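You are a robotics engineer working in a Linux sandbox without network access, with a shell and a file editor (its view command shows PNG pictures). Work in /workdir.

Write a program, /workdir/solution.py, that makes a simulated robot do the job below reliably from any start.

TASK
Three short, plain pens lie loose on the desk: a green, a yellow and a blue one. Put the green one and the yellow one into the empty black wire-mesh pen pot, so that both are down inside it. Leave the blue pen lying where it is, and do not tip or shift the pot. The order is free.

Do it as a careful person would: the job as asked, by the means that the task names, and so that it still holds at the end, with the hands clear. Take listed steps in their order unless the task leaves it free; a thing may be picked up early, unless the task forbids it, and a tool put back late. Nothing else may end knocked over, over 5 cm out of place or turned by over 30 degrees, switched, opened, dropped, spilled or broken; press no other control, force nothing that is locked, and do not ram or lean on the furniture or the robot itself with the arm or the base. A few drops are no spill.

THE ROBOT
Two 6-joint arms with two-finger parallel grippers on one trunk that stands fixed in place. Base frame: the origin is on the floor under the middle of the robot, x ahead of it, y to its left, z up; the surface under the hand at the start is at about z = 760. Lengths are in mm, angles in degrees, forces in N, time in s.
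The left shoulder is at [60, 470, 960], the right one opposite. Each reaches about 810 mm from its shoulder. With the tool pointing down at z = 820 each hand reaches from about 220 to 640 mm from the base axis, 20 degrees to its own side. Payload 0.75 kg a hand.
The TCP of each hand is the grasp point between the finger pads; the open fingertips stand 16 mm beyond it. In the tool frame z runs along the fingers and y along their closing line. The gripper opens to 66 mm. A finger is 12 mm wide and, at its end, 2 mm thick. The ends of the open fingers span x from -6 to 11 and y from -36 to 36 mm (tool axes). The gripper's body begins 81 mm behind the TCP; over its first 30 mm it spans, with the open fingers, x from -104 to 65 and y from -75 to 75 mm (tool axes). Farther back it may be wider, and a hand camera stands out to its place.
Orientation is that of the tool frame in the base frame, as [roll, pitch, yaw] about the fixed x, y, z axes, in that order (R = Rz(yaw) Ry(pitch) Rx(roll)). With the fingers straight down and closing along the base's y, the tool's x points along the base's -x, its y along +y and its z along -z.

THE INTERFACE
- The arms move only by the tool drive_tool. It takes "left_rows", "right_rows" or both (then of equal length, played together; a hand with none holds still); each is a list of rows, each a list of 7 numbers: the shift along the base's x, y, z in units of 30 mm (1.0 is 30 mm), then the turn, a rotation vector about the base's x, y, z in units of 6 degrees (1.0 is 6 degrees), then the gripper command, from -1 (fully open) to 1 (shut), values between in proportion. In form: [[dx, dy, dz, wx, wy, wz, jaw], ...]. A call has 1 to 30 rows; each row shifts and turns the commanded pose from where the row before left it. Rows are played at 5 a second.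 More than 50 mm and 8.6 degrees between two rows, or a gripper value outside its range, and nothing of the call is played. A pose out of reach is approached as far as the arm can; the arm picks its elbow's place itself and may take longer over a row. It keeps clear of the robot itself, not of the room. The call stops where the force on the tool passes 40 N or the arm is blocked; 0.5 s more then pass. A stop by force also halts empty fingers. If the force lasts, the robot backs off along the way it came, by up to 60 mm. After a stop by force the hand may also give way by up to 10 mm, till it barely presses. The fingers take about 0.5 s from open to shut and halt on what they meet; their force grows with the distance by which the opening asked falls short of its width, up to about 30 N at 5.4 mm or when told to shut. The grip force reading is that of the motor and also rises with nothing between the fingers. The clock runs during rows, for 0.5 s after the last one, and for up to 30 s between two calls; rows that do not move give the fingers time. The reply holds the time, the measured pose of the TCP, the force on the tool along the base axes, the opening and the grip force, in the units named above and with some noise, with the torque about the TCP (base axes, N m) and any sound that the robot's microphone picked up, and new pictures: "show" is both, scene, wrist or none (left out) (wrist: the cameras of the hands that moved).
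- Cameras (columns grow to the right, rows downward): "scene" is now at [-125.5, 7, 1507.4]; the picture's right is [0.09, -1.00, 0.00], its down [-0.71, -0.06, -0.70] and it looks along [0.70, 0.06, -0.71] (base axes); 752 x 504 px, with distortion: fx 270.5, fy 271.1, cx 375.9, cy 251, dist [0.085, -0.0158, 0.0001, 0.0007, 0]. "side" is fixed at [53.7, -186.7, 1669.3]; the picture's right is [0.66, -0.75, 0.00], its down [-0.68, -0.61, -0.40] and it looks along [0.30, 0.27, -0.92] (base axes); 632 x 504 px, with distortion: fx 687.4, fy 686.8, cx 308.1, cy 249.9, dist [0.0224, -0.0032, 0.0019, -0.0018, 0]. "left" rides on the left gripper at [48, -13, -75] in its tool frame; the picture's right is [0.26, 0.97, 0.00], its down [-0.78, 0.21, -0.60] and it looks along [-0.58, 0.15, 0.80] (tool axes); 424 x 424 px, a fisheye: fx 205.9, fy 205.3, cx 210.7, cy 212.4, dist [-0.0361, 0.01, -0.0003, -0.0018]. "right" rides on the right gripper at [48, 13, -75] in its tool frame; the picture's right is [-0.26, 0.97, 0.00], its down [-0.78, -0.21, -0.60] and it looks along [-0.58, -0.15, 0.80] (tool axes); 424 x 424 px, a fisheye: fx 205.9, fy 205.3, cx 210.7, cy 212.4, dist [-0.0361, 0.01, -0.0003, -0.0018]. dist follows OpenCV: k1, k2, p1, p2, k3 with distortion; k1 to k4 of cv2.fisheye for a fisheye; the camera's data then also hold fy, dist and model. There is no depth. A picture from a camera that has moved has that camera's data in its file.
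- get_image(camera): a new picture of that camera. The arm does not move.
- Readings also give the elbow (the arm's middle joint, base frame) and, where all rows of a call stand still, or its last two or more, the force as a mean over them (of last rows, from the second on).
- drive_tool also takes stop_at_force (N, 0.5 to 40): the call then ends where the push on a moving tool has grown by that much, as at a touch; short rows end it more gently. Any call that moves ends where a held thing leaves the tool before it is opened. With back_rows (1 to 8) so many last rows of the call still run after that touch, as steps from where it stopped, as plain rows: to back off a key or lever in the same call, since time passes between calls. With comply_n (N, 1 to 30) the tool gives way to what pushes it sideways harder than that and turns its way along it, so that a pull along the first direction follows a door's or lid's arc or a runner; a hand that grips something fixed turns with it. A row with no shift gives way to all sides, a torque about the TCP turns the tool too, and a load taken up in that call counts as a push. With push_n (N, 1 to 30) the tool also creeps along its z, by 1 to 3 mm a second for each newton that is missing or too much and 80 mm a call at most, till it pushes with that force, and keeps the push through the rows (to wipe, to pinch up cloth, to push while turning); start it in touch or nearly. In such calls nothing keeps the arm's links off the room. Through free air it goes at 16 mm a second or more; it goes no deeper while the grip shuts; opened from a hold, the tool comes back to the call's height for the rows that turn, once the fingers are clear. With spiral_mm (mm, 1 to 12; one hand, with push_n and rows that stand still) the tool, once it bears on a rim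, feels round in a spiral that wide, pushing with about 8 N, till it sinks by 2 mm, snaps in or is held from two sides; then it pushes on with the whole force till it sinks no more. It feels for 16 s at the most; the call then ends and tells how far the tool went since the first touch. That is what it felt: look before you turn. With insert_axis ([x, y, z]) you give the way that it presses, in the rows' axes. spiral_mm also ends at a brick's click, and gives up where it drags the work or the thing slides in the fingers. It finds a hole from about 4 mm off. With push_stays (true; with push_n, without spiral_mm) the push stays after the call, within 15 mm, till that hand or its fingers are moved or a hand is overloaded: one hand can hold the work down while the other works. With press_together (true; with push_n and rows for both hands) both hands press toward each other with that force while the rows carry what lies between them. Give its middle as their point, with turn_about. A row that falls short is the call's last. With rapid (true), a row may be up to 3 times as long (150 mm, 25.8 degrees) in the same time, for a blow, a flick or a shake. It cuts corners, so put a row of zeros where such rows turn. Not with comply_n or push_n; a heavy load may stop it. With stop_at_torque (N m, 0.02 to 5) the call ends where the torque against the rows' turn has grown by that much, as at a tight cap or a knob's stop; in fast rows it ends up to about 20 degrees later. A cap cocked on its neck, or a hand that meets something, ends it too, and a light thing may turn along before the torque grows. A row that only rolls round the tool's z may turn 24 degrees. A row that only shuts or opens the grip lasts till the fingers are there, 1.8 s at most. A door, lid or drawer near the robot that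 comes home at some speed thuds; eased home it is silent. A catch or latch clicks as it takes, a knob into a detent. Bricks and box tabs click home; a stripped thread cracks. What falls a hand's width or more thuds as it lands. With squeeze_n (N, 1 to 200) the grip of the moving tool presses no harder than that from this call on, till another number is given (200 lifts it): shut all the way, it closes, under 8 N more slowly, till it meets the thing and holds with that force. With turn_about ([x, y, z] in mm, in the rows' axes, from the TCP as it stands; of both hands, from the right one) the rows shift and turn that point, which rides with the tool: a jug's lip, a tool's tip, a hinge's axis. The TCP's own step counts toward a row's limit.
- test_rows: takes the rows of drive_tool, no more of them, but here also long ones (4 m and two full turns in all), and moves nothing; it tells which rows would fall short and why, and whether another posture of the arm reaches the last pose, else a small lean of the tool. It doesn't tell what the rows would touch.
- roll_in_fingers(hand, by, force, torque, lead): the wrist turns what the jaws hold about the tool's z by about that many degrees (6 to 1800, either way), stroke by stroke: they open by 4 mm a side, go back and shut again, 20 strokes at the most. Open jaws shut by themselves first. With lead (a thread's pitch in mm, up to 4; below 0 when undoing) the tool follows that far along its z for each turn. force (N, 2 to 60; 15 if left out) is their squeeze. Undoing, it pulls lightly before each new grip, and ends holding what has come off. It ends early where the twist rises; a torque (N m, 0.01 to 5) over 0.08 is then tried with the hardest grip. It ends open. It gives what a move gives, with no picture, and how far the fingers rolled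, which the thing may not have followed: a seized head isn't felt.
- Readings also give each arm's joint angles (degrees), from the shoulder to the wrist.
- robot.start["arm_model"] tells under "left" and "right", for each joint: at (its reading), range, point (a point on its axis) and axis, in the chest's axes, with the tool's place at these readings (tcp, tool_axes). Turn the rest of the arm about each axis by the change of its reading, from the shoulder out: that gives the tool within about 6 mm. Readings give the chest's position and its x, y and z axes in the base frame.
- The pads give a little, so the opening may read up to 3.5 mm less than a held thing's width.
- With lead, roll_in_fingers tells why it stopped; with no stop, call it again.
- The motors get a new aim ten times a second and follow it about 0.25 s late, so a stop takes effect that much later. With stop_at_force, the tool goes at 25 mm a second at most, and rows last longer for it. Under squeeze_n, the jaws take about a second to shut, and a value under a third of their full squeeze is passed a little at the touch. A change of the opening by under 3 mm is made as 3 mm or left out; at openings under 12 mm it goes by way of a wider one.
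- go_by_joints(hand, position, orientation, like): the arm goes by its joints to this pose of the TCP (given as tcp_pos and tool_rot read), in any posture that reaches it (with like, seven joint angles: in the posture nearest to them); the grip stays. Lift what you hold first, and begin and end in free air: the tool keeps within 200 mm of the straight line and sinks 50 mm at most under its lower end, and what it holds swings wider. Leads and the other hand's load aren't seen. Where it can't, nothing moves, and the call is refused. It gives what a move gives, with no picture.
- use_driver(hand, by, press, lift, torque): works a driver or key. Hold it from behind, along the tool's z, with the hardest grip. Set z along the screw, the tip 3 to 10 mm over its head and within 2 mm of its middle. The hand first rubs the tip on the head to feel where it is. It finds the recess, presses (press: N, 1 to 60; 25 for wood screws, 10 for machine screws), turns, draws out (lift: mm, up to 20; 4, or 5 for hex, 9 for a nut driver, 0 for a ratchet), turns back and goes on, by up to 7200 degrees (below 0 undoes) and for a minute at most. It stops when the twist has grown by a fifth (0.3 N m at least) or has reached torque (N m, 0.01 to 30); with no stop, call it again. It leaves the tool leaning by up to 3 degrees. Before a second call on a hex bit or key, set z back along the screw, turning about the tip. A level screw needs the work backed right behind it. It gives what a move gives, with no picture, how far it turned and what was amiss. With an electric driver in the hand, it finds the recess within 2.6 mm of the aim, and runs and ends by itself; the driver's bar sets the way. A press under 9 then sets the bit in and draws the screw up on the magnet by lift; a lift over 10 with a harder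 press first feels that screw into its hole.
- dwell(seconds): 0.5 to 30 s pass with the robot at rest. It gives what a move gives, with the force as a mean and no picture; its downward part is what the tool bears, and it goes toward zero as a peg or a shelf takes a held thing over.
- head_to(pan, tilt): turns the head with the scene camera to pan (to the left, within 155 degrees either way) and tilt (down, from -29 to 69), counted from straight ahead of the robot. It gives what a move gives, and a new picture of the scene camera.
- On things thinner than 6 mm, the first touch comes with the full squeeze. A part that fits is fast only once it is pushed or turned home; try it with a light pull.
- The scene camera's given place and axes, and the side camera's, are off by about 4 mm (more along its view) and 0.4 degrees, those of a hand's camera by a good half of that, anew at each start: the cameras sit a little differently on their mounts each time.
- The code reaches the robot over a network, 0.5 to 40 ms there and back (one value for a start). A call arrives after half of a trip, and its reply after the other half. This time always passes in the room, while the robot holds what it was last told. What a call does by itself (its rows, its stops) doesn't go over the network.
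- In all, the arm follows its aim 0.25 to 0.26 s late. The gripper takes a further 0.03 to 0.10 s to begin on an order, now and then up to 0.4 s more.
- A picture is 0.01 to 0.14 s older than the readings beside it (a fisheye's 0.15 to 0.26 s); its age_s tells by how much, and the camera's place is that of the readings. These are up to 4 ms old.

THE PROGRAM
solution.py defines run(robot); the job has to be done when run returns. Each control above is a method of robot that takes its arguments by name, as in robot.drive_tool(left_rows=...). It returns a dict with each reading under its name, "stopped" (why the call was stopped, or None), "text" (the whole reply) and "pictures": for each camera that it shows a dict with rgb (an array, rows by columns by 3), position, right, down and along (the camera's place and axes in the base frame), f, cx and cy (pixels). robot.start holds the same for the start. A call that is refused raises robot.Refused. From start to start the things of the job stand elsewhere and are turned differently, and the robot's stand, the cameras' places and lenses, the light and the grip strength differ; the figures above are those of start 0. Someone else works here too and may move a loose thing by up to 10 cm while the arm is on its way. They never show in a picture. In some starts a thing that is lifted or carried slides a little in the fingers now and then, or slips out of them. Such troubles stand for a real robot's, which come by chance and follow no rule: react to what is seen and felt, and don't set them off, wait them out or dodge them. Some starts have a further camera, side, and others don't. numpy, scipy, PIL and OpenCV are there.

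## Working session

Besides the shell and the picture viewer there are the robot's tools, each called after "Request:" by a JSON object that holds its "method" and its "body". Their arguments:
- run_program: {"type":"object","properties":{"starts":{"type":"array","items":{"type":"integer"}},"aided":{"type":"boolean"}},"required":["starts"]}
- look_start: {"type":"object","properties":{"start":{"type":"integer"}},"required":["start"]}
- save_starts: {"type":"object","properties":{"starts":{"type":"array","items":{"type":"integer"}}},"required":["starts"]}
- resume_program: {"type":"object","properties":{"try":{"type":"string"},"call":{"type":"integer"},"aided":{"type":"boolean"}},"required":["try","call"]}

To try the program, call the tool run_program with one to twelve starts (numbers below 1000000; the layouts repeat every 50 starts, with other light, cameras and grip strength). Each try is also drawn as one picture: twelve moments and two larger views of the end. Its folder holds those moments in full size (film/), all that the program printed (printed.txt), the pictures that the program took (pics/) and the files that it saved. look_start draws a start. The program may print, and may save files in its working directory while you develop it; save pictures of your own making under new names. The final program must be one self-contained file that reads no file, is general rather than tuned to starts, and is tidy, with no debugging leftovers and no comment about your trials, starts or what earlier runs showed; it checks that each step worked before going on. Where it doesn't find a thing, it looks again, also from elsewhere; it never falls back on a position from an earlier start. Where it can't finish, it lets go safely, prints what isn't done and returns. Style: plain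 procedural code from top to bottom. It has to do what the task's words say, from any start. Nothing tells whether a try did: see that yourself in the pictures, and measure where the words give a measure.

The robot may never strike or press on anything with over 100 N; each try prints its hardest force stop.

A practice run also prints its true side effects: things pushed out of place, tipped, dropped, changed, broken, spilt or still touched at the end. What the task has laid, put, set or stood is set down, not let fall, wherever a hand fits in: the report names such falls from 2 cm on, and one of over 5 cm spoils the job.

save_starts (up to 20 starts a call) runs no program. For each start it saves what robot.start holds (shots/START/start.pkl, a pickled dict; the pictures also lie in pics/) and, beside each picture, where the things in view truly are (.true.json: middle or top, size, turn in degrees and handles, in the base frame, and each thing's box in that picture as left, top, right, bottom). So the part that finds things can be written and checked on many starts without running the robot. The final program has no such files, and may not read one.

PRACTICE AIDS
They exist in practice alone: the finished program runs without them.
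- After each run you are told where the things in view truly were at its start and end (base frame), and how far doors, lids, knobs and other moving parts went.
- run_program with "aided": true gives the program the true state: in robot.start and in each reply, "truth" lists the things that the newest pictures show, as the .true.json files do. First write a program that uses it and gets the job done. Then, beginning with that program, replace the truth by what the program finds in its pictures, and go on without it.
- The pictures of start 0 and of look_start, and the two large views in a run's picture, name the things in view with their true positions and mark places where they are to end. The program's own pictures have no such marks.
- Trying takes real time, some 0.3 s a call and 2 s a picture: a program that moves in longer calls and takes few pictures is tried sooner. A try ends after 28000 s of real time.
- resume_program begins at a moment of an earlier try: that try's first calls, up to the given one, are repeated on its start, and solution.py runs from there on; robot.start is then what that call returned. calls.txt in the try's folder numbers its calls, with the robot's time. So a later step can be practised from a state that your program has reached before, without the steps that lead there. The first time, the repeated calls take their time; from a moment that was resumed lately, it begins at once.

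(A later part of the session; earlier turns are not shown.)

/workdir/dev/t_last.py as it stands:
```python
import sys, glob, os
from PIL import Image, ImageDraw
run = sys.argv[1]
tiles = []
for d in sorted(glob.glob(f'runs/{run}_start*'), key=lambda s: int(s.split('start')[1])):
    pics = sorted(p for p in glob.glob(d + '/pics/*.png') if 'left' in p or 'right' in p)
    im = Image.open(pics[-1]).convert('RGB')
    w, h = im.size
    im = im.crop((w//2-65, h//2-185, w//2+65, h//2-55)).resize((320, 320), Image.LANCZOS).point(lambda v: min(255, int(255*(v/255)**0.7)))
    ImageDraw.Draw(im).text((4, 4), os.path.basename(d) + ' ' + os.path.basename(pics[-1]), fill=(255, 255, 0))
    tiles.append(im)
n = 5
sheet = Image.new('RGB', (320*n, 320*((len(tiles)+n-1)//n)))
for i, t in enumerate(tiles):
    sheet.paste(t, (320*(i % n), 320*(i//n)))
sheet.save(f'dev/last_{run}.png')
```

View /workdir/dev/last_050.png

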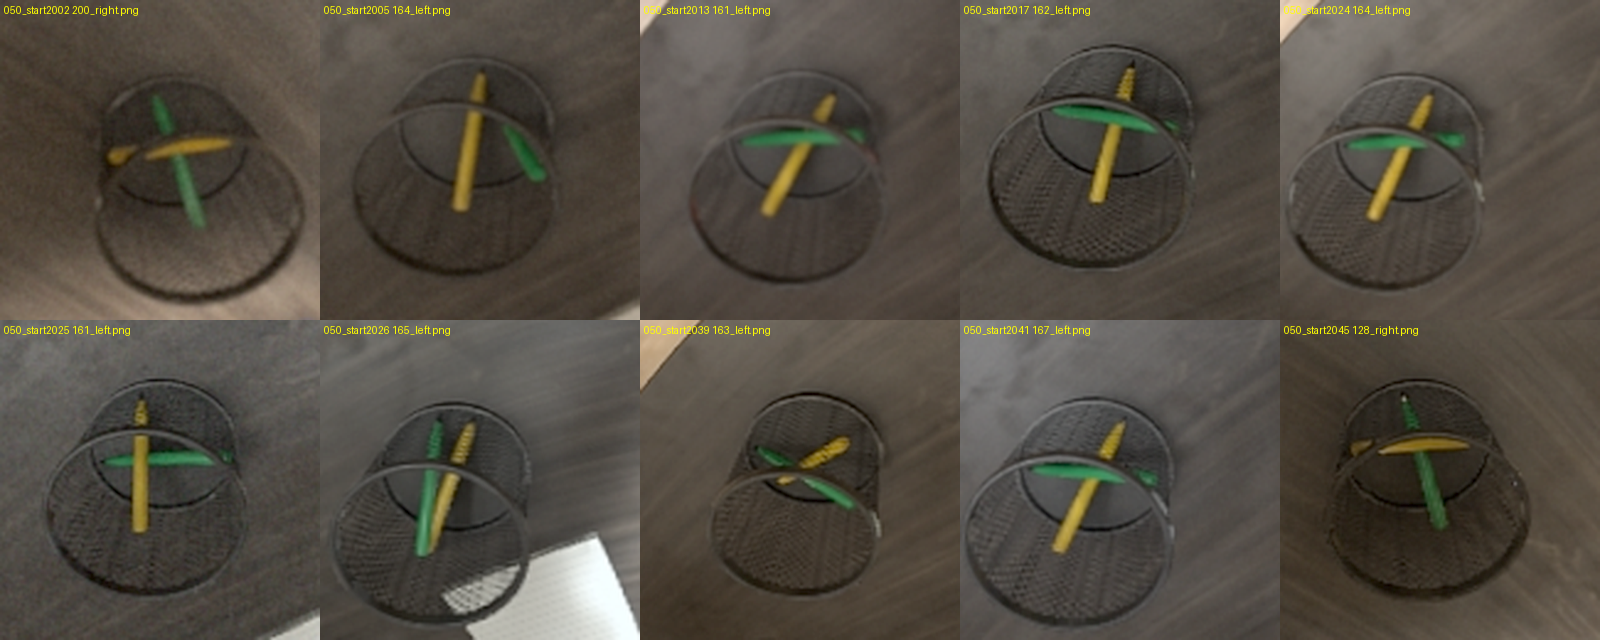

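Request:
{"method": "run_program", "body": {"starts": [3114,3265,3316,3468,3519,3622,3733,3836,3942,4049]}}

```text
start 3114: the program ran to its end; ended at 329 s after 168 calls; force stops 0; side effects: none; picture: runs/051_start3114/film.png
truly, at the start (base frame, mm): green mini pen middle [450.0, -170.0, 763.0], turned -70.0 degrees; pen pot middle [392.0, -69.0, 809.0], turned -55.0 degrees; yellow mini pen middle [450.0, 70.0, 763.0], turned -110.0 degrees; blue mini pen middle [450.0, 170.0, 763.0], turned -110.0 degrees; grey floral bag clip lever middle [620.0, -282.0, 781.0], turned to -0.0 degrees (shut 0.0, open 20.0); floral pocket mirror middle [591.0, -195.0, 765.0], turned -130.0 degrees; lemon print bag clip lever middle [627.0, -318.0, 781.0], turned to -0.0 degrees (shut 0.0, open 20.0); paste brush middle [373.0, 350.0, 765.0], turned -90.0 degrees; long marker cap middle [621.0, -418.0, 775.0], turned 83.0 degrees; yellow flower magnet middle [686.0, -276.0, 783.0], turned -90.0 degrees; cream note card middle [590.0, 140.0, 761.0], turned -90.0 degrees; floral click pen middle [666.0, -356.0, 774.0], turned 85.0 degrees; teal highlighter middle [679.0, -370.0, 776.0], turned 82.0 degrees; lilac crystal pen middle [655.0, -402.0, 774.0], turned 85.0 degrees; correction tape supply reel middle [691.0, -334.0, 775.0], turned to -0.0 degrees (shut 0.0, open 360.0); white pencil middle [675.0, -413.0, 774.0], turned 83.0 degrees
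truly, at the end (base frame, mm): green mini pen middle [391.0, -68.0, 784.0], turned 180.0 degrees; pen pot middle [392.0, -69.0, 809.0], turned -55.0 degrees; yellow mini pen middle [407.0, -90.0, 803.0], turned 65.0 degrees; paste brush middle [373.0, 350.0, 765.0], turned -90.0 degrees; blue mini pen middle [450.0, 170.0, 763.0], turned -110.0 degrees; ink pad lid middle [584.0, 330.0, 775.0], turned to -0.0 degrees (shut 0.0, open 178.0); ink pad middle [584.0, 330.0, 767.0], turned -90.0 degrees; lemon print bag clip lever middle [627.0, -318.0, 781.0], turned to -0.0 degrees (shut 0.0, open 20.0); rubber stamp middle [600.0, 440.0, 799.0], turned -90.0 degrees; floral pocket mirror middle [591.0, -195.0, 765.0], turned -130.0 degrees; long marker cap middle [621.0, -418.0, 775.0], turned 83.0 degrees; cream note card middle [590.0, 140.0, 761.0], turned -90.0 degrees; lilac crystal pen middle [655.0, -402.0, 774.0], turned 85.0 degrees; paper flower middle [640.0, 235.0, 760.0], turned -80.0 degrees; teal highlighter middle [679.0, -370.0, 776.0], turned 82.0 degrees; floral click pen middle [666.0, -356.0, 774.0], turned 85.0 degrees
truly, parts that move: grey floral bag clip lever turns from 0 (shut) to 20 (open) degrees: -0 at the start, -0 to -0 on the way, -0 at the end; lemon print bag clip lever turns from 0 (shut) to 20 (open) degrees: -0 at the start, -0 to -0 on the way, -0 at the end; correction tape supply reel turns from 0 (shut) to 360 (open) degrees: -0 at the start, -0 to -0 on the way, -0 at the end; ink pad lid turns from 0 (shut) to 178 (open) degrees: -0 at the start, -0 to -0 on the way, -0 at the end; top left drawer cabinet drawer slides from 0 (shut) to 315 (open) mm: 0 at the start, 0 to 0 on the way, 0 at the end
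Looking again: the right arm stopped: stopped in row 6 (right hand): the held thing left the tool; the commanded pose is now the measured one.
Done: the green and the yellow pen are in the pot.

start 3265: the program ran to its end; ended at 210 s after 109 calls; force stops 0; side effects: none; picture: runs/051_start3265/film.png
truly, at the start (base frame, mm): green mini pen middle [400.0, -120.0, 763.0], turned -70.0 degrees; pen pot middle [425.0, -42.0, 809.0], turned 12.0 degrees; yellow mini pen middle [400.0, 120.0, 763.0], turned -110.0 degrees; blue mini pen middle [400.0, 220.0, 763.0], turned -110.0 degrees; floral pocket mirror middle [541.0, -145.0, 765.0], turned -130.0 degrees; cream note card middle [540.0, 190.0, 761.0], turned -90.0 degrees; grey floral bag clip lever middle [570.0, -232.0, 781.0], turned to -0.0 degrees (shut 0.0, open 20.0); grey floral bag clip middle [572.0, -230.0, 775.0], turned -55.0 degrees; paste brush middle [323.0, 400.0, 765.0], turned -90.0 degrees; order pad middle [585.0, 40.0, 764.0], turned -86.0 degrees
truly, at the end (base frame, mm): green mini pen middle [425.0, -42.0, 783.0], turned 150.0 degrees; pen pot middle [425.0, -42.0, 809.0], turned 12.0 degrees; yellow mini pen middle [443.0, -58.0, 803.0], turned 1.0 degrees; paste brush middle [323.0, 400.0, 765.0], turned -90.0 degrees; blue mini pen middle [400.0, 220.0, 763.0], turned -110.0 degrees; ink pad lid middle [534.0, 380.0, 775.0], turned to -0.0 degrees (shut 0.0, open 178.0); ink pad middle [534.0, 380.0, 767.0], turned -90.0 degrees; long marker cap middle [571.0, -368.0, 775.0], turned 83.0 degrees; lemon print bag clip lever middle [577.0, -268.0, 781.0], turned to -0.0 degrees (shut 0.0, open 20.0); grey floral bag clip lever middle [570.0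, -232.0, 781.0], turned to -0.0 degrees (shut 0.0, open 20.0); lemon print bag clip middle [580.0, -267.0, 775.0], turned -69.0 degrees; grey floral bag clip middle [572.0, -230.0, 775.0], turned -55.0 degrees; rubber stamp middle [550.0, 490.0, 799.0], turned -90.0 degrees; lilac crystal pen middle [605.0, -352.0, 774.0], turned 85.0 degrees; cream note card middle [540.0, 190.0, 761.0], turned -90.0 degrees; white pencil middle [625.0, -363.0, 774.0], turned 83.0 degrees
truly, parts that move: grey floral bag clip lever turns from 0 (shut) to 20 (open) degrees: -0 at the start, -0 to -0 on the way, -0 at the end; ink pad lid turns from 0 (shut) to 178 (open) degrees: -0 at the start, -0 to -0 on the way, -0 at the end; lemon print bag clip lever turns from 0 (shut) to 20 (open) degrees: -0 at the start, -0 to -0 on the way, -0 at the end; blue pocket notebook cover turns from 0 (shut) to 175 (open) degrees: -0 at the start, -0 to -0 on the way, -0 at the end; correction tape supply reel turns from 0 (shut) to 360 (open) degrees: -0 at the start, -0 to -0 on the way, -0 at the end
Done: the green and the yellow pen are in the pot.

start 3316: the program ran to its end; ended at 204 s after 105 calls; force stops 0; side effects: none; picture: runs/051_start3316/film.png
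truly, at the start (base frame, mm): green mini pen middle [400.0, -120.0, 763.0], turned -70.0 degrees; pen pot middle [366.0, 36.0, 809.0], turned -126.0 degrees; yellow mini pen middle [400.0, 120.0, 763.0], turned -110.0 degrees; blue mini pen middle [400.0, 220.0, 763.0], turned -110.0 degrees; cream note card middle [540.0, 190.0, 761.0], turned -90.0 degrees; paste brush middle [323.0, 400.0, 765.0], turned -90.0 degrees; order pad middle [585.0, 40.0, 764.0], turned -86.0 degrees; floral pocket mirror middle [541.0, -145.0, 765.0], turned -130.0 degrees; paper flower middle [590.0, 285.0, 760.0], turned -80.0 degrees; ink pad lid middle [534.0, 380.0, 775.0], turned to -0.0 degrees (shut 0.0, open 178.0); ink pad middle [534.0, 380.0, 767.0], turned -90.0 degrees; green note card middle [640.0, 190.0, 761.0], turned -90.0 degrees
truly, at the end (base frame, mm): green mini pen middle [366.0, 36.0, 783.0], turned 134.0 degrees; pen pot middle [366.0, 36.0, 809.0], turned -126.0 degrees; yellow mini pen middle [359.0, 32.0, 786.0], turned 52.0 degrees; paste brush middle [323.0, 400.0, 765.0], turned -90.0 degrees; blue mini pen middle [400.0, 220.0, 763.0], turned -110.0 degrees; ink pad lid middle [534.0, 380.0, 775.0], turned to -0.0 degrees (shut 0.0, open 178.0); ink pad middle [534.0, 380.0, 767.0], turned -90.0 degrees; long marker cap middle [571.0, -368.0, 775.0], turned 83.0 degrees; lemon print bag clip lever middle [577.0, -268.0, 781.0], turned to -0.0 degrees (shut 0.0, open 20.0); grey floral bag clip lever middle [570.0, -232.0, 781.0], turned to -0.0 degrees (shut 0.0, open 20.0); lemon print bag clip middle [580.0, -267.0, 775.0], turned -69.0 degrees; cream note card middle [540.0, 190.0, 761.0], turned -90.0 degrees; rubber stamp middle [550.0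, 490.0, 799.0], turned -90.0 degrees; lilac crystal pen middle [605.0, -352.0, 774.0], turned 85.0 degrees; paper flower middle [590.0, 285.0, 760.0], turned -80.0 degrees; teal highlighter middle [629.0, -320.0, 776.0], turned 82.0 degrees
truly, parts that move: ink pad lid turns from 0 (shut) to 178 (open) degrees: -0 at the start, -0 to -0 on the way, -0 at the end; lemon print bag clip lever turns from 0 (shut) to 20 (open) degrees: -0 at the start, -0 to -0 on the way, -0 at the end; grey floral bag clip lever turns from 0 (shut) to 20 (open) degrees: -0 at the start, -0 to -0 on the way, -0 at the end; correction tape supply reel turns from 0 (shut) to 360 (open) degrees: -0 at the start, -0 to -0 on the way, -0 at the end
Done: the green and the yellow pen are in the pot.

start 3468: the program ran to its end; ended at 205 s after 106 calls; force stops 0; side effects: none; picture: runs/051_start3468/film.png
truly, at the start (base frame, mm): green mini pen middle [400.0, -70.0, 763.0], turned -70.0 degrees; pen pot middle [415.0, 60.0, 809.0], turned 118.0 degrees; yellow mini pen middle [400.0, 170.0, 763.0], turned -110.0 degrees; blue mini pen middle [400.0, 270.0, 763.0], turned -110.0 degrees; floral pocket mirror middle [541.0, -95.0, 765.0], turned -130.0 degrees; lemon print bag clip lever middle [577.0, -218.0, 781.0], turned to -0.0 degrees (shut 0.0, open 20.0); cream note card middle [540.0, 240.0, 761.0], turned -90.0 degrees
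truly, at the end (base frame, mm): green mini pen middle [430.0, 83.0, 804.0], turned 153.0 degrees; pen pot middle [415.0, 60.0, 809.0], turned 118.0 degrees; yellow mini pen middle [415.0, 60.0, 785.0], turned 31.0 degrees; blue mini pen middle [400.0, 270.0, 763.0], turned -110.0 degrees; paste brush middle [323.0, 450.0, 765.0], turned -90.0 degrees; ink pad lid middle [534.0, 430.0, 775.0], turned to -0.0 degrees (shut 0.0, open 178.0); ink pad middle [534.0, 430.0, 767.0], turned -90.0 degrees; long marker cap middle [571.0, -318.0, 775.0], turned 83.0 degrees; cream note card middle [540.0, 240.0, 761.0], turned -90.0 degrees; lemon print bag clip lever middle [577.0, -218.0, 781.0], turned to -0.0 degrees (shut 0.0, open 20.0); lemon print bag clip middle [580.0, -217.0, 775.0], turned -69.0 degrees; grey floral bag clip lever middle [570.0, -182.0, 781.0], turned to -0.0 degrees (shut 0.0, open 20.0); paper flower middle [590.0, 335.0, 760.0], turned -80.0 degrees; lilac crystal pen middle [605.0, -302.0, 774.0], turned 85.0 degrees; white pencil middle [625.0, -313.0, 774.0], turned 83.0 degrees; teal highlighter middle [629.0, -270.0, 776.0], turned 82.0 degrees
truly, parts that move: lemon print bag clip lever turns from 0 (shut) to 20 (open) degrees: -0 at the start, -0 to -0 on the way, -0 at the end; ink pad lid turns from 0 (shut) to 178 (open) degrees: -0 at the start, -0 to -0 on the way, -0 at the end; grey floral bag clip lever turns from 0 (shut) to 20 (open) degrees: -0 at the start, -0 to -0 on the way, -0 at the end; correction tape supply reel turns from 0 (shut) to 360 (open) degrees: -0 at the start, -0 to -0 on the way, -0 at the end
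Done: the green and the yellow pen are in the pot.

start 3519: the program ran to its end; ended at 204 s after 106 calls; force stops 0; side effects: none; picture: runs/051_start3519/film.png
truly, at the start (base frame, mm): green mini pen middle [400.0, -120.0, 763.0], turned -70.0 degrees; pen pot middle [339.0, -13.0, 809.0], turned 64.0 degrees; yellow mini pen middle [400.0, 120.0, 763.0], turned -110.0 degrees; blue mini pen middle [400.0, 220.0, 763.0], turned -110.0 degrees; floral pocket mirror middle [541.0, -145.0, 765.0], turned -130.0 degrees; cream note card middle [540.0, 190.0, 761.0], turned -90.0 degrees; grey floral bag clip lever middle [570.0, -232.0, 781.0], turned to -0.0 degrees (shut 0.0, open 20.0); grey floral bag clip middle [572.0, -230.0, 775.0], turned -55.0 degrees; lemon print bag clip lever middle [577.0, -268.0, 781.0], turned to -0.0 degrees (shut 0.0, open 20.0); order pad middle [585.0, 40.0, 764.0], turned -86.0 degrees; lemon print bag clip middle [580.0, -267.0, 775.0], turned -69.0 degrees; paste brush middle [323.0, 400.0, 765.0], turned -90.0 degrees; pink flower magnet middle [638.0, -202.0, 783.0], turned -90.0 degrees; yellow flower magnet middle [636.0, -226.0, 783.0], turned -90.0 degrees; paper flower middle [590.0, 285.0, 760.0], turned -80.0 degrees; green note card middle [640.0, 190.0, 761.0], turned -90.0 degrees
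truly, at the end (base frame, mm): green mini pen middle [339.0, -14.0, 783.0], turned 162.0 degrees; pen pot middle [339.0, -13.0, 809.0], turned 64.0 degrees; yellow mini pen middle [333.0, -18.0, 787.0], turned 8.0 degrees; paste brush middle [323.0, 400.0, 765.0], turned -90.0 degrees; blue mini pen middle [400.0, 220.0, 763.0], turned -110.0 degrees; ink pad lid middle [534.0, 380.0, 775.0], turned to -0.0 degrees (shut 0.0, open 178.0); ink pad middle [534.0, 380.0, 767.0], turned -90.0 degrees; long marker cap middle [571.0, -368.0, 775.0], turned 83.0 degrees; lemon print bag clip lever middle [577.0, -268.0, 781.0], turned to -0.0 degrees (shut 0.0, open 20.0); grey floral bag clip lever middle [570.0, -232.0, 781.0], turned to -0.0 degrees (shut 0.0, open 20.0); lemon print bag clip middle [580.0, -267.0, 775.0], turned -69.0 degrees; grey floral bag clip middle [572.0, -230.0, 775.0], turned -55.0 degrees; rubber stamp middle [550.0, 490.0, 799.0], turned -90.0 degrees; cream note card middle [540.0, 190.0, 761.0], turned -90.0 degrees; lilac crystal pen middle [605.0, -352.0, 774.0], turned 85.0 degrees; white pencil middle [625.0, -363.0, 774.0], turned 83.0 degrees
truly, parts that move: grey floral bag clip lever turns from 0 (shut) to 20 (open) degrees: -0 at the start, -0 to -0 on the way, -0 at the end; lemon print bag clip lever turns from 0 (shut) to 20 (open) degrees: -0 at the start, -0 to -0 on the way, -0 at the end; ink pad lid turns from 0 (shut) to 178 (open) degrees: -0 at the start, -0 to -0 on the way, -0 at the end
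Done: the green and the yellow pen are in the pot.

start 3622: the program ran to its end; ended at 203 s after 106 calls; force stops 0; side effects: none; picture: runs/051_start3622/film.png
truly, at the start (base frame, mm): green mini pen middle [400.0, -120.0, 763.0], turned -70.0 degrees; pen pot middle [426.0, -5.0, 809.0], turned 1.0 degrees; yellow mini pen middle [400.0, 120.0, 763.0], turned -110.0 degrees; blue mini pen middle [400.0, 220.0, 763.0], turned -110.0 degrees; floral pocket mirror middle [541.0, -145.0, 765.0], turned -130.0 degrees; grey floral bag clip lever middle [569.0, -232.0, 781.0], turned to -0.0 degrees (shut 0.0, open 20.0); grey floral bag clip middle [571.0, -230.0, 775.0], turned -55.0 degrees; paste brush middle [323.0, 400.0, 765.0], turned -90.0 degrees; cream note card middle [540.0, 190.0, 761.0], turned -90.0 degrees; lemon print bag clip lever middle [577.0, -268.0, 781.0], turned to -0.0 degrees (shut 0.0, open 20.0); lemon print bag clip middle [580.0, -267.0, 775.0], turned -69.0 degrees; pink flower magnet middle [638.0, -202.0, 783.0], turned -90.0 degrees; yellow flower magnet middle [636.0, -226.0, 783.0], turned -90.0 degrees; long marker cap middle [571.0, -368.0, 775.0], turned 83.0 degrees; ink pad lid middle [534.0, 380.0, 775.0], turned to -0.0 degrees (shut 0.0, open 178.0); order pad middle [585.0, 40.0, 764.0], turned -86.0 degrees
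truly, at the end (base frame, mm): green mini pen middle [427.0, -7.0, 784.0], turned 144.0 degrees; pen pot middle [426.0, -5.0, 809.0], turned 1.0 degrees; yellow mini pen middle [419.0, -7.0, 785.0], turned 30.0 degrees; paste brush middle [323.0, 400.0, 765.0], turned -90.0 degrees; blue mini pen middle [400.0, 220.0, 763.0], turned -110.0 degrees; ink pad lid middle [534.0, 380.0, 775.0], turned to -0.0 degrees (shut 0.0, open 178.0); ink pad middle [534.0, 380.0, 767.0], turned -90.0 degrees; long marker cap middle [571.0, -368.0, 775.0], turned 83.0 degrees; lemon print bag clip lever middle [577.0, -268.0, 781.0], turned to -0.0 degrees (shut 0.0, open 20.0); grey floral bag clip lever middle [569.0, -232.0, 781.0], turned to -0.0 degrees (shut 0.0, open 20.0); lemon print bag clip middle [580.0, -267.0, 775.0], turned -69.0 degrees; grey floral bag clip middle [571.0, -230.0, 775.0], turned -55.0 degrees; rubber stamp middle [550.0, 490.0, 799.0], turned -90.0 degrees; lilac crystal pen middle [605.0, -352.0, 774.0], turned 85.0 degrees; cream note card middle [540.0, 190.0, 761.0], turned -90.0 degrees; floral pocket mirror middle [541.0, -145.0, 765.0], turned -130.0 degrees
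truly, parts that move: grey floral bag clip lever turns from 0 (shut) to 20 (open) degrees: -0 at the start, -0 to -0 on the way, -0 at the end; lemon print bag clip lever turns from 0 (shut) to 20 (open) degrees: -0 at the start, -0 to -0 on the way, -0 at the end; ink pad lid turns from 0 (shut) to 178 (open) degrees: -0 at the start, -0 to -0 on the way, -0 at the end; top left drawer cabinet drawer slides from 0 (shut) to 315 (open) mm: 0 at the start, 0 to 0 on the way, 0 at the end
Done: the green and the yellow pen are in the pot.

start 3733: the program ran to its end; ended at 206 s after 105 calls; force stops 0; side effects: none; picture: runs/051_start3733/film.png
truly, at the start (base frame, mm): green mini pen middle [400.0, -120.0, 763.0], turned -70.0 degrees; pen pot middle [436.0, -30.0, 809.0], turned -161.0 degrees; yellow mini pen middle [400.0, 120.0, 763.0], turned -110.0 degrees; blue mini pen middle [400.0, 220.0, 763.0], turned -110.0 degrees; floral pocket mirror middle [541.0, -145.0, 765.0], turned -130.0 degrees; cream note card middle [540.0, 190.0, 761.0], turned -90.0 degrees; grey floral bag clip lever middle [570.0, -232.0, 781.0], turned to -0.0 degrees (shut 0.0, open 20.0); grey floral bag clip middle [572.0, -230.0, 775.0], turned -55.0 degrees; order pad middle [585.0, 40.0, 764.0], turned -86.0 degrees; lemon print bag clip lever middle [577.0, -268.0, 781.0], turned to -0.0 degrees (shut 0.0, open 20.0); lemon print bag clip middle [580.0, -267.0, 775.0], turned -69.0 degrees; paste brush middle [323.0, 400.0, 765.0], turned -90.0 degrees; paper flower middle [590.0, 285.0, 760.0], turned -80.0 degrees; green note card middle [640.0, 190.0, 761.0], turned -90.0 degrees; ink pad lid middle [534.0, 380.0, 775.0], turned to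 -0.0 degrees (shut 0.0, open 178.0); ink pad middle [534.0, 380.0, 767.0], turned -90.0 degrees
truly, at the end (base frame, mm): green mini pen middle [436.0, -30.0, 783.0], turned 145.0 degrees; pen pot middle [436.0, -30.0, 809.0], turned -161.0 degrees; yellow mini pen middle [428.0, -34.0, 786.0], turned -127.0 degrees; paste brush middle [323.0, 400.0, 765.0], turned -90.0 degrees; blue mini pen middle [400.0, 220.0, 763.0], turned -110.0 degrees; ink pad lid middle [534.0, 380.0, 775.0], turned to -0.0 degrees (shut 0.0, open 178.0); ink pad middle [534.0, 380.0, 767.0], turned -90.0 degrees; long marker cap middle [571.0, -368.0, 775.0], turned 83.0 degrees; lemon print bag clip lever middle [577.0, -268.0, 781.0], turned to -0.0 degrees (shut 0.0, open 20.0); grey floral bag clip lever middle [570.0, -232.0, 781.0], turned to -0.0 degrees (shut 0.0, open 20.0); lemon print bag clip middle [580.0, -267.0, 775.0], turned -69.0 degrees; grey floral bag clip middle [572.0, -230.0, 775.0], turned -55.0 degrees; rubber stamp middle [550.0, 490.0, 799.0], turned -90.0 degrees; cream note card middle [540.0, 190.0, 761.0], turned -90.0 degrees; lilac crystal pen middle [605.0, -352.0, 774.0], turned 85.0 degrees; floral pocket mirror middle [541.0, -145.0, 765.0], turned -130.0 degrees
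truly, parts that move: grey floral bag clip lever turns from 0 (shut) to 20 (open) degrees: -0 at the start, -0 to -0 on the way, -0 at the end; lemon print bag clip lever turns from 0 (shut) to 20 (open) degrees: -0 at the start, -0 to -0 on the way, -0 at the end; ink pad lid turns from 0 (shut) to 178 (open) degrees: -0 at the start, -0 to -0 on the way, -0 at the end
Done: the green and the yellow pen are in the pot.

start 3836: the program ran to its end; ended at 207 s after 107 calls; force stops 0; side effects: none; picture: runs/051_start3836/film.png
truly, at the start (base frame, mm): green mini pen middle [400.0, -120.0, 763.0], turned -70.0 degrees; pen pot middle [394.0, 20.0, 809.0], turned 108.0 degrees; yellow mini pen middle [400.0, 120.0, 763.0], turned -110.0 degrees; blue mini pen middle [400.0, 220.0, 763.0], turned -110.0 degrees; floral pocket mirror middle [541.0, -145.0, 765.0], turned -130.0 degrees; cream note card middle [540.0, 190.0, 761.0], turned -90.0 degrees; grey floral bag clip lever middle [570.0, -232.0, 781.0], turned to -0.0 degrees (shut 0.0, open 20.0); grey floral bag clip middle [572.0, -230.0, 775.0], turned -55.0 degrees; lemon print bag clip lever middle [577.0, -268.0, 781.0], turned to -0.0 degrees (shut 0.0, open 20.0); paste brush middle [323.0, 400.0, 765.0], turned -90.0 degrees; lemon print bag clip middle [580.0, -267.0, 775.0], turned -69.0 degrees; order pad middle [585.0, 40.0, 764.0], turned -86.0 degrees; paper flower middle [590.0, 285.0, 760.0], turned -80.0 degrees; ink pad lid middle [534.0, 380.0, 775.0], turned to -0.0 degrees (shut 0.0, open 178.0); mint sticky note pad middle [654.0, -217.0, 774.0], turned -85.0 degrees; green note card middle [640.0, 190.0, 761.0], turned -90.0 degrees
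truly, at the end (base frame, mm): green mini pen middle [394.0, 19.0, 783.0], turned 151.0 degrees; pen pot middle [394.0, 20.0, 809.0], turned 108.0 degrees; yellow mini pen middle [386.0, 15.0, 787.0], turned 42.0 degrees; paste brush middle [323.0, 400.0, 765.0], turned -90.0 degrees; blue mini pen middle [400.0, 220.0, 763.0], turned -110.0 degrees; ink pad lid middle [534.0, 380.0, 775.0], turned to -0.0 degrees (shut 0.0, open 178.0); ink pad middle [534.0, 380.0, 767.0], turned -90.0 degrees; long marker cap middle [571.0, -368.0, 775.0], turned 83.0 degrees; lemon print bag clip lever middle [577.0, -268.0, 781.0], turned to -0.0 degrees (shut 0.0, open 20.0); grey floral bag clip lever middle [570.0, -232.0, 781.0], turned to -0.0 degrees (shut 0.0, open 20.0); lemon print bag clip middle [580.0, -267.0, 775.0], turned -69.0 degrees; grey floral bag clip middle [572.0, -230.0, 775.0], turned -55.0 degrees; cream note card middle [540.0, 190.0, 761.0], turned -90.0 degrees; lilac crystal pen middle [605.0, -352.0, 774.0], turned 85.0 degrees; rubber stamp middle [550.0, 490.0, 799.0], turned -90.0 degrees; floral pocket mirror middle [541.0, -145.0, 765.0], turned -130.0 degrees
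truly, parts that move: grey floral bag clip lever turns from 0 (shut) to 20 (open) degrees: -0 at the start, -0 to -0 on the way, -0 at the end; lemon print bag clip lever turns from 0 (shut) to 20 (open) degrees: -0 at the start, -0 to -0 on the way, -0 at the end; ink pad lid turns from 0 (shut) to 178 (open) degrees: -0 at the start, -0 to -0 on the way, -0 at the end
Done: the green and the yellow pen are in the pot.

start 3942: the program ran to its end; ended at 201 s after 105 calls; force stops 0; side effects: none; picture: runs/051_start3942/film.png
truly, at the start (base frame, mm): green mini pen middle [400.0, -120.0, 763.0], turned -70.0 degrees; pen pot middle [408.0, -44.0, 809.0], turned 80.0 degrees; yellow mini pen middle [400.0, 120.0, 763.0], turned -110.0 degrees; blue mini pen middle [400.0, 220.0, 763.0], turned -110.0 degrees; floral pocket mirror middle [541.0, -145.0, 765.0], turned -130.0 degrees; grey floral bag clip lever middle [570.0, -232.0, 781.0], turned to -0.0 degrees (shut 0.0, open 20.0); grey floral bag clip middle [572.0, -230.0, 775.0], turned -55.0 degrees; lemon print bag clip lever middle [577.0, -268.0, 781.0], turned to -0.0 degrees (shut 0.0, open 20.0); paste brush middle [323.0, 400.0, 765.0], turned -90.0 degrees; lemon print bag clip middle [580.0, -267.0, 775.0], turned -69.0 degrees; cream note card middle [540.0, 190.0, 761.0], turned -90.0 degrees
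truly, at the end (base frame, mm): green mini pen middle [408.0, -45.0, 783.0], turned 176.0 degrees; pen pot middle [408.0, -44.0, 809.0], turned 80.0 degrees; yellow mini pen middle [400.0, -48.0, 786.0], turned 76.0 degrees; paste brush middle [323.0, 400.0, 765.0], turned -90.0 degrees; blue mini pen middle [400.0, 220.0, 763.0], turned -110.0 degrees; ink pad lid middle [534.0, 380.0, 775.0], turned to -0.0 degrees (shut 0.0, open 178.0); ink pad middle [534.0, 380.0, 767.0], turned -90.0 degrees; long marker cap middle [571.0, -368.0, 775.0], turned 83.0 degrees; lemon print bag clip lever middle [577.0, -268.0, 781.0], turned to -0.0 degrees (shut 0.0, open 20.0); grey floral bag clip lever middle [570.0, -232.0, 781.0], turned to -0.0 degrees (shut 0.0, open 20.0); lemon print bag clip middle [580.0, -267.0, 775.0], turned -69.0 degrees; grey floral bag clip middle [572.0, -230.0, 775.0], turned -55.0 degrees; rubber stamp middle [550.0, 490.0, 799.0], turned -90.0 degrees; cream note card middle [540.0, 190.0, 761.0], turned -90.0 degrees; lilac crystal pen middle [605.0, -352.0, 774.0], turned 85.0 degrees; paper flower middle [590.0, 285.0, 760.0], turned -80.0 degrees
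truly, parts that move: grey floral bag clip lever turns from 0 (shut) to 20 (open) degrees: -0 at the start, -0 to -0 on the way, -0 at the end; lemon print bag clip lever turns from 0 (shut) to 20 (open) degrees: -0 at the start, -0 to -0 on the way, -0 at the end; ink pad lid turns from 0 (shut) to 178 (open) degrees: -0 at the start, -0 to -0 on the way, -0 at the end; correction tape supply reel turns from 0 (shut) to 360 (open) degrees: -0 at the start, -0 to -0 on the way, -0 at the end
Done: the green and the yellow pen are in the pot.

start 4049: the program ran to its end; ended at 274 s after 142 calls; force stops 0; side effects: none; picture: runs/051_start4049/film.png
truly, at the start (base frame, mm): green mini pen middle [400.0, -120.0, 763.0], turned -70.0 degrees; pen pot middle [378.0, -14.0, 809.0], turned 152.0 degrees; yellow mini pen middle [400.0, 120.0, 763.0], turned -110.0 degrees; floral pocket mirror middle [541.0, -145.0, 765.0], turned -130.0 degrees; blue mini pen middle [400.0, 220.0, 763.0], turned -110.0 degrees; lemon print bag clip lever middle [577.0, -268.0, 781.0], turned to -0.0 degrees (shut 0.0, open 20.0); pink flower magnet middle [638.0, -202.0, 783.0], turned -90.0 degrees; yellow flower magnet middle [636.0, -226.0, 783.0], turned -90.0 degrees; long marker cap middle [571.0, -368.0, 775.0], turned 83.0 degrees; floral click pen middle [616.0, -306.0, 774.0], turned 85.0 degrees; order pad middle [585.0, 40.0, 764.0], turned -86.0 degrees; mint sticky note pad middle [654.0, -217.0, 774.0], turned -85.0 degrees; teal highlighter middle [629.0, -320.0, 776.0], turned 82.0 degrees; correction tape supply reel middle [641.0, -284.0, 775.0], turned to -0.0 degrees (shut 0.0, open 360.0); flower charm middle [668.0, -223.0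, 785.0], turned -90.0 degrees; cream note card middle [540.0, 190.0, 761.0], turned -90.0 degrees
truly, at the end (base frame, mm): green mini pen middle [378.0, -14.0, 783.0], turned 52.0 degrees; pen pot middle [378.0, -14.0, 809.0], turned 152.0 degrees; yellow mini pen middle [372.0, -17.0, 787.0], turned -24.0 degrees; paste brush middle [323.0, 400.0, 765.0], turned -90.0 degrees; blue mini pen middle [400.0, 220.0, 763.0], turned -110.0 degrees; ink pad lid middle [534.0, 380.0, 775.0], turned to -0.0 degrees (shut 0.0, open 178.0); ink pad middle [534.0, 380.0, 767.0], turned -90.0 degrees; long marker cap middle [571.0, -368.0, 775.0], turned 83.0 degrees; lemon print bag clip lever middle [577.0, -268.0, 781.0], turned to -0.0 degrees (shut 0.0, open 20.0); grey floral bag clip lever middle [570.0, -232.0, 781.0], turned to -0.0 degrees (shut 0.0, open 20.0); rubber stamp middle [550.0, 490.0, 799.0], turned -90.0 degrees; cream note card middle [540.0, 190.0, 761.0], turned -90.0 degrees; paper flower middle [590.0, 285.0, 760.0], turned -80.0 degrees; lilac crystal pen middle [605.0, -352.0, 774.0], turned 85.0 degrees; floral pocket mirror middle [541.0, -145.0, 765.0], turned -130.0 degrees; teal highlighter middle [629.0, -320.0, 776.0], turned 82.0 degrees
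truly, parts that move: lemon print bag clip lever turns from 0 (shut) to 20 (open) degrees: -0 at the start, -0 to -0 on the way, -0 at the end; correction tape supply reel turns from 0 (shut) to 360 (open) degrees: -0 at the start, -0 to -0 on the way, -0 at the end; ink pad lid turns from 0 (shut) to 178 (open) degrees: -0 at the start, -0 to -0 on the way, -0 at the end; grey floral bag clip lever turns from 0 (shut) to 20 (open) degrees: -0 at the start, -0 to -0 on the way, -0 at the end
Looking again: the left arm stopped: stopped in row 6 (left hand): the held thing left the tool; the commanded pose is now the measured one.
Done: the green and the yellow pen are in the pot.
```

```bash
cd /workdir && cmp solution.py dev/solution_050.py && echo same && wc -l solution.py && python3 -m py_compile solution.py && echo compiles && grep -nE "open\(|truth|imwrite|imread|pickle|\.save\(" solution.py; python3 dev/t_last.py 051; ls -la dev/last_051.png
```

```text
same
1002 solution.py
compiles
-rw-r--r-- 1 agent agent 963968 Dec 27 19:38 dev/last_051.png
```

View /workdir/dev/last_051.png

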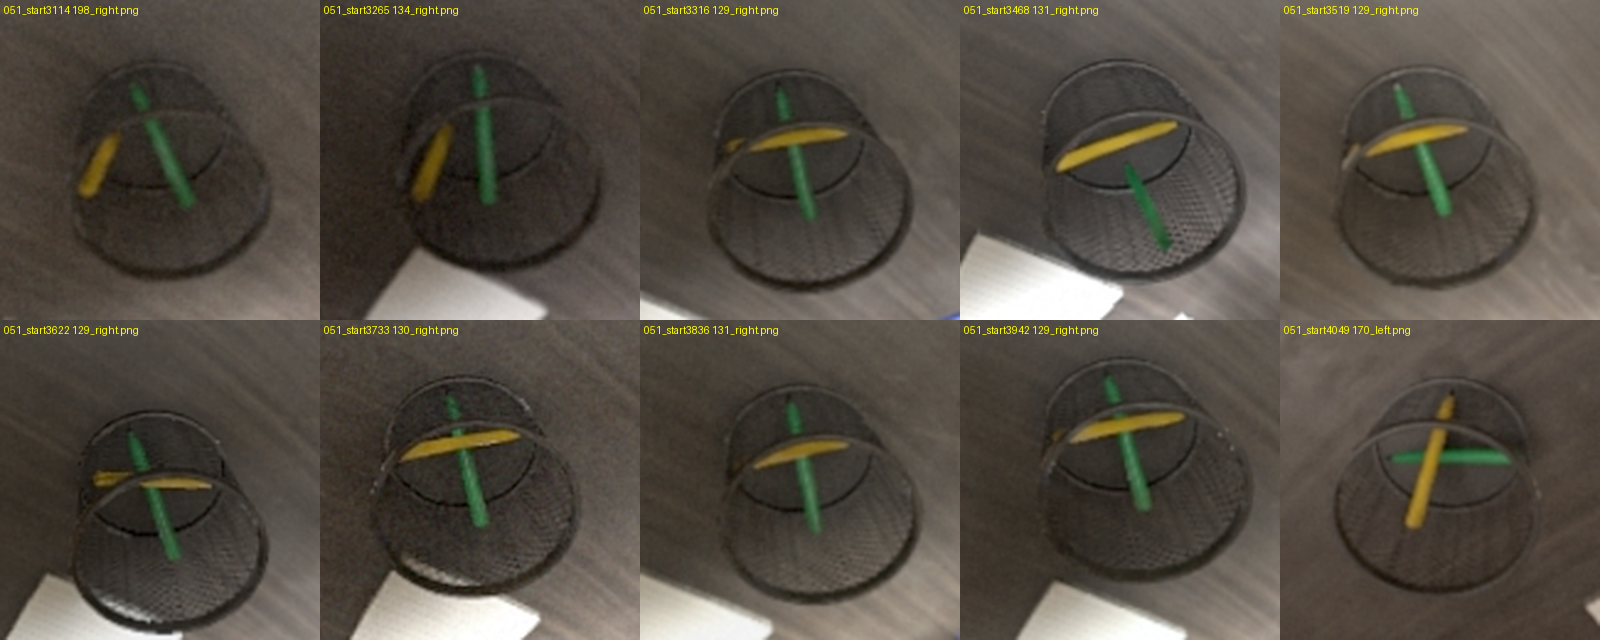

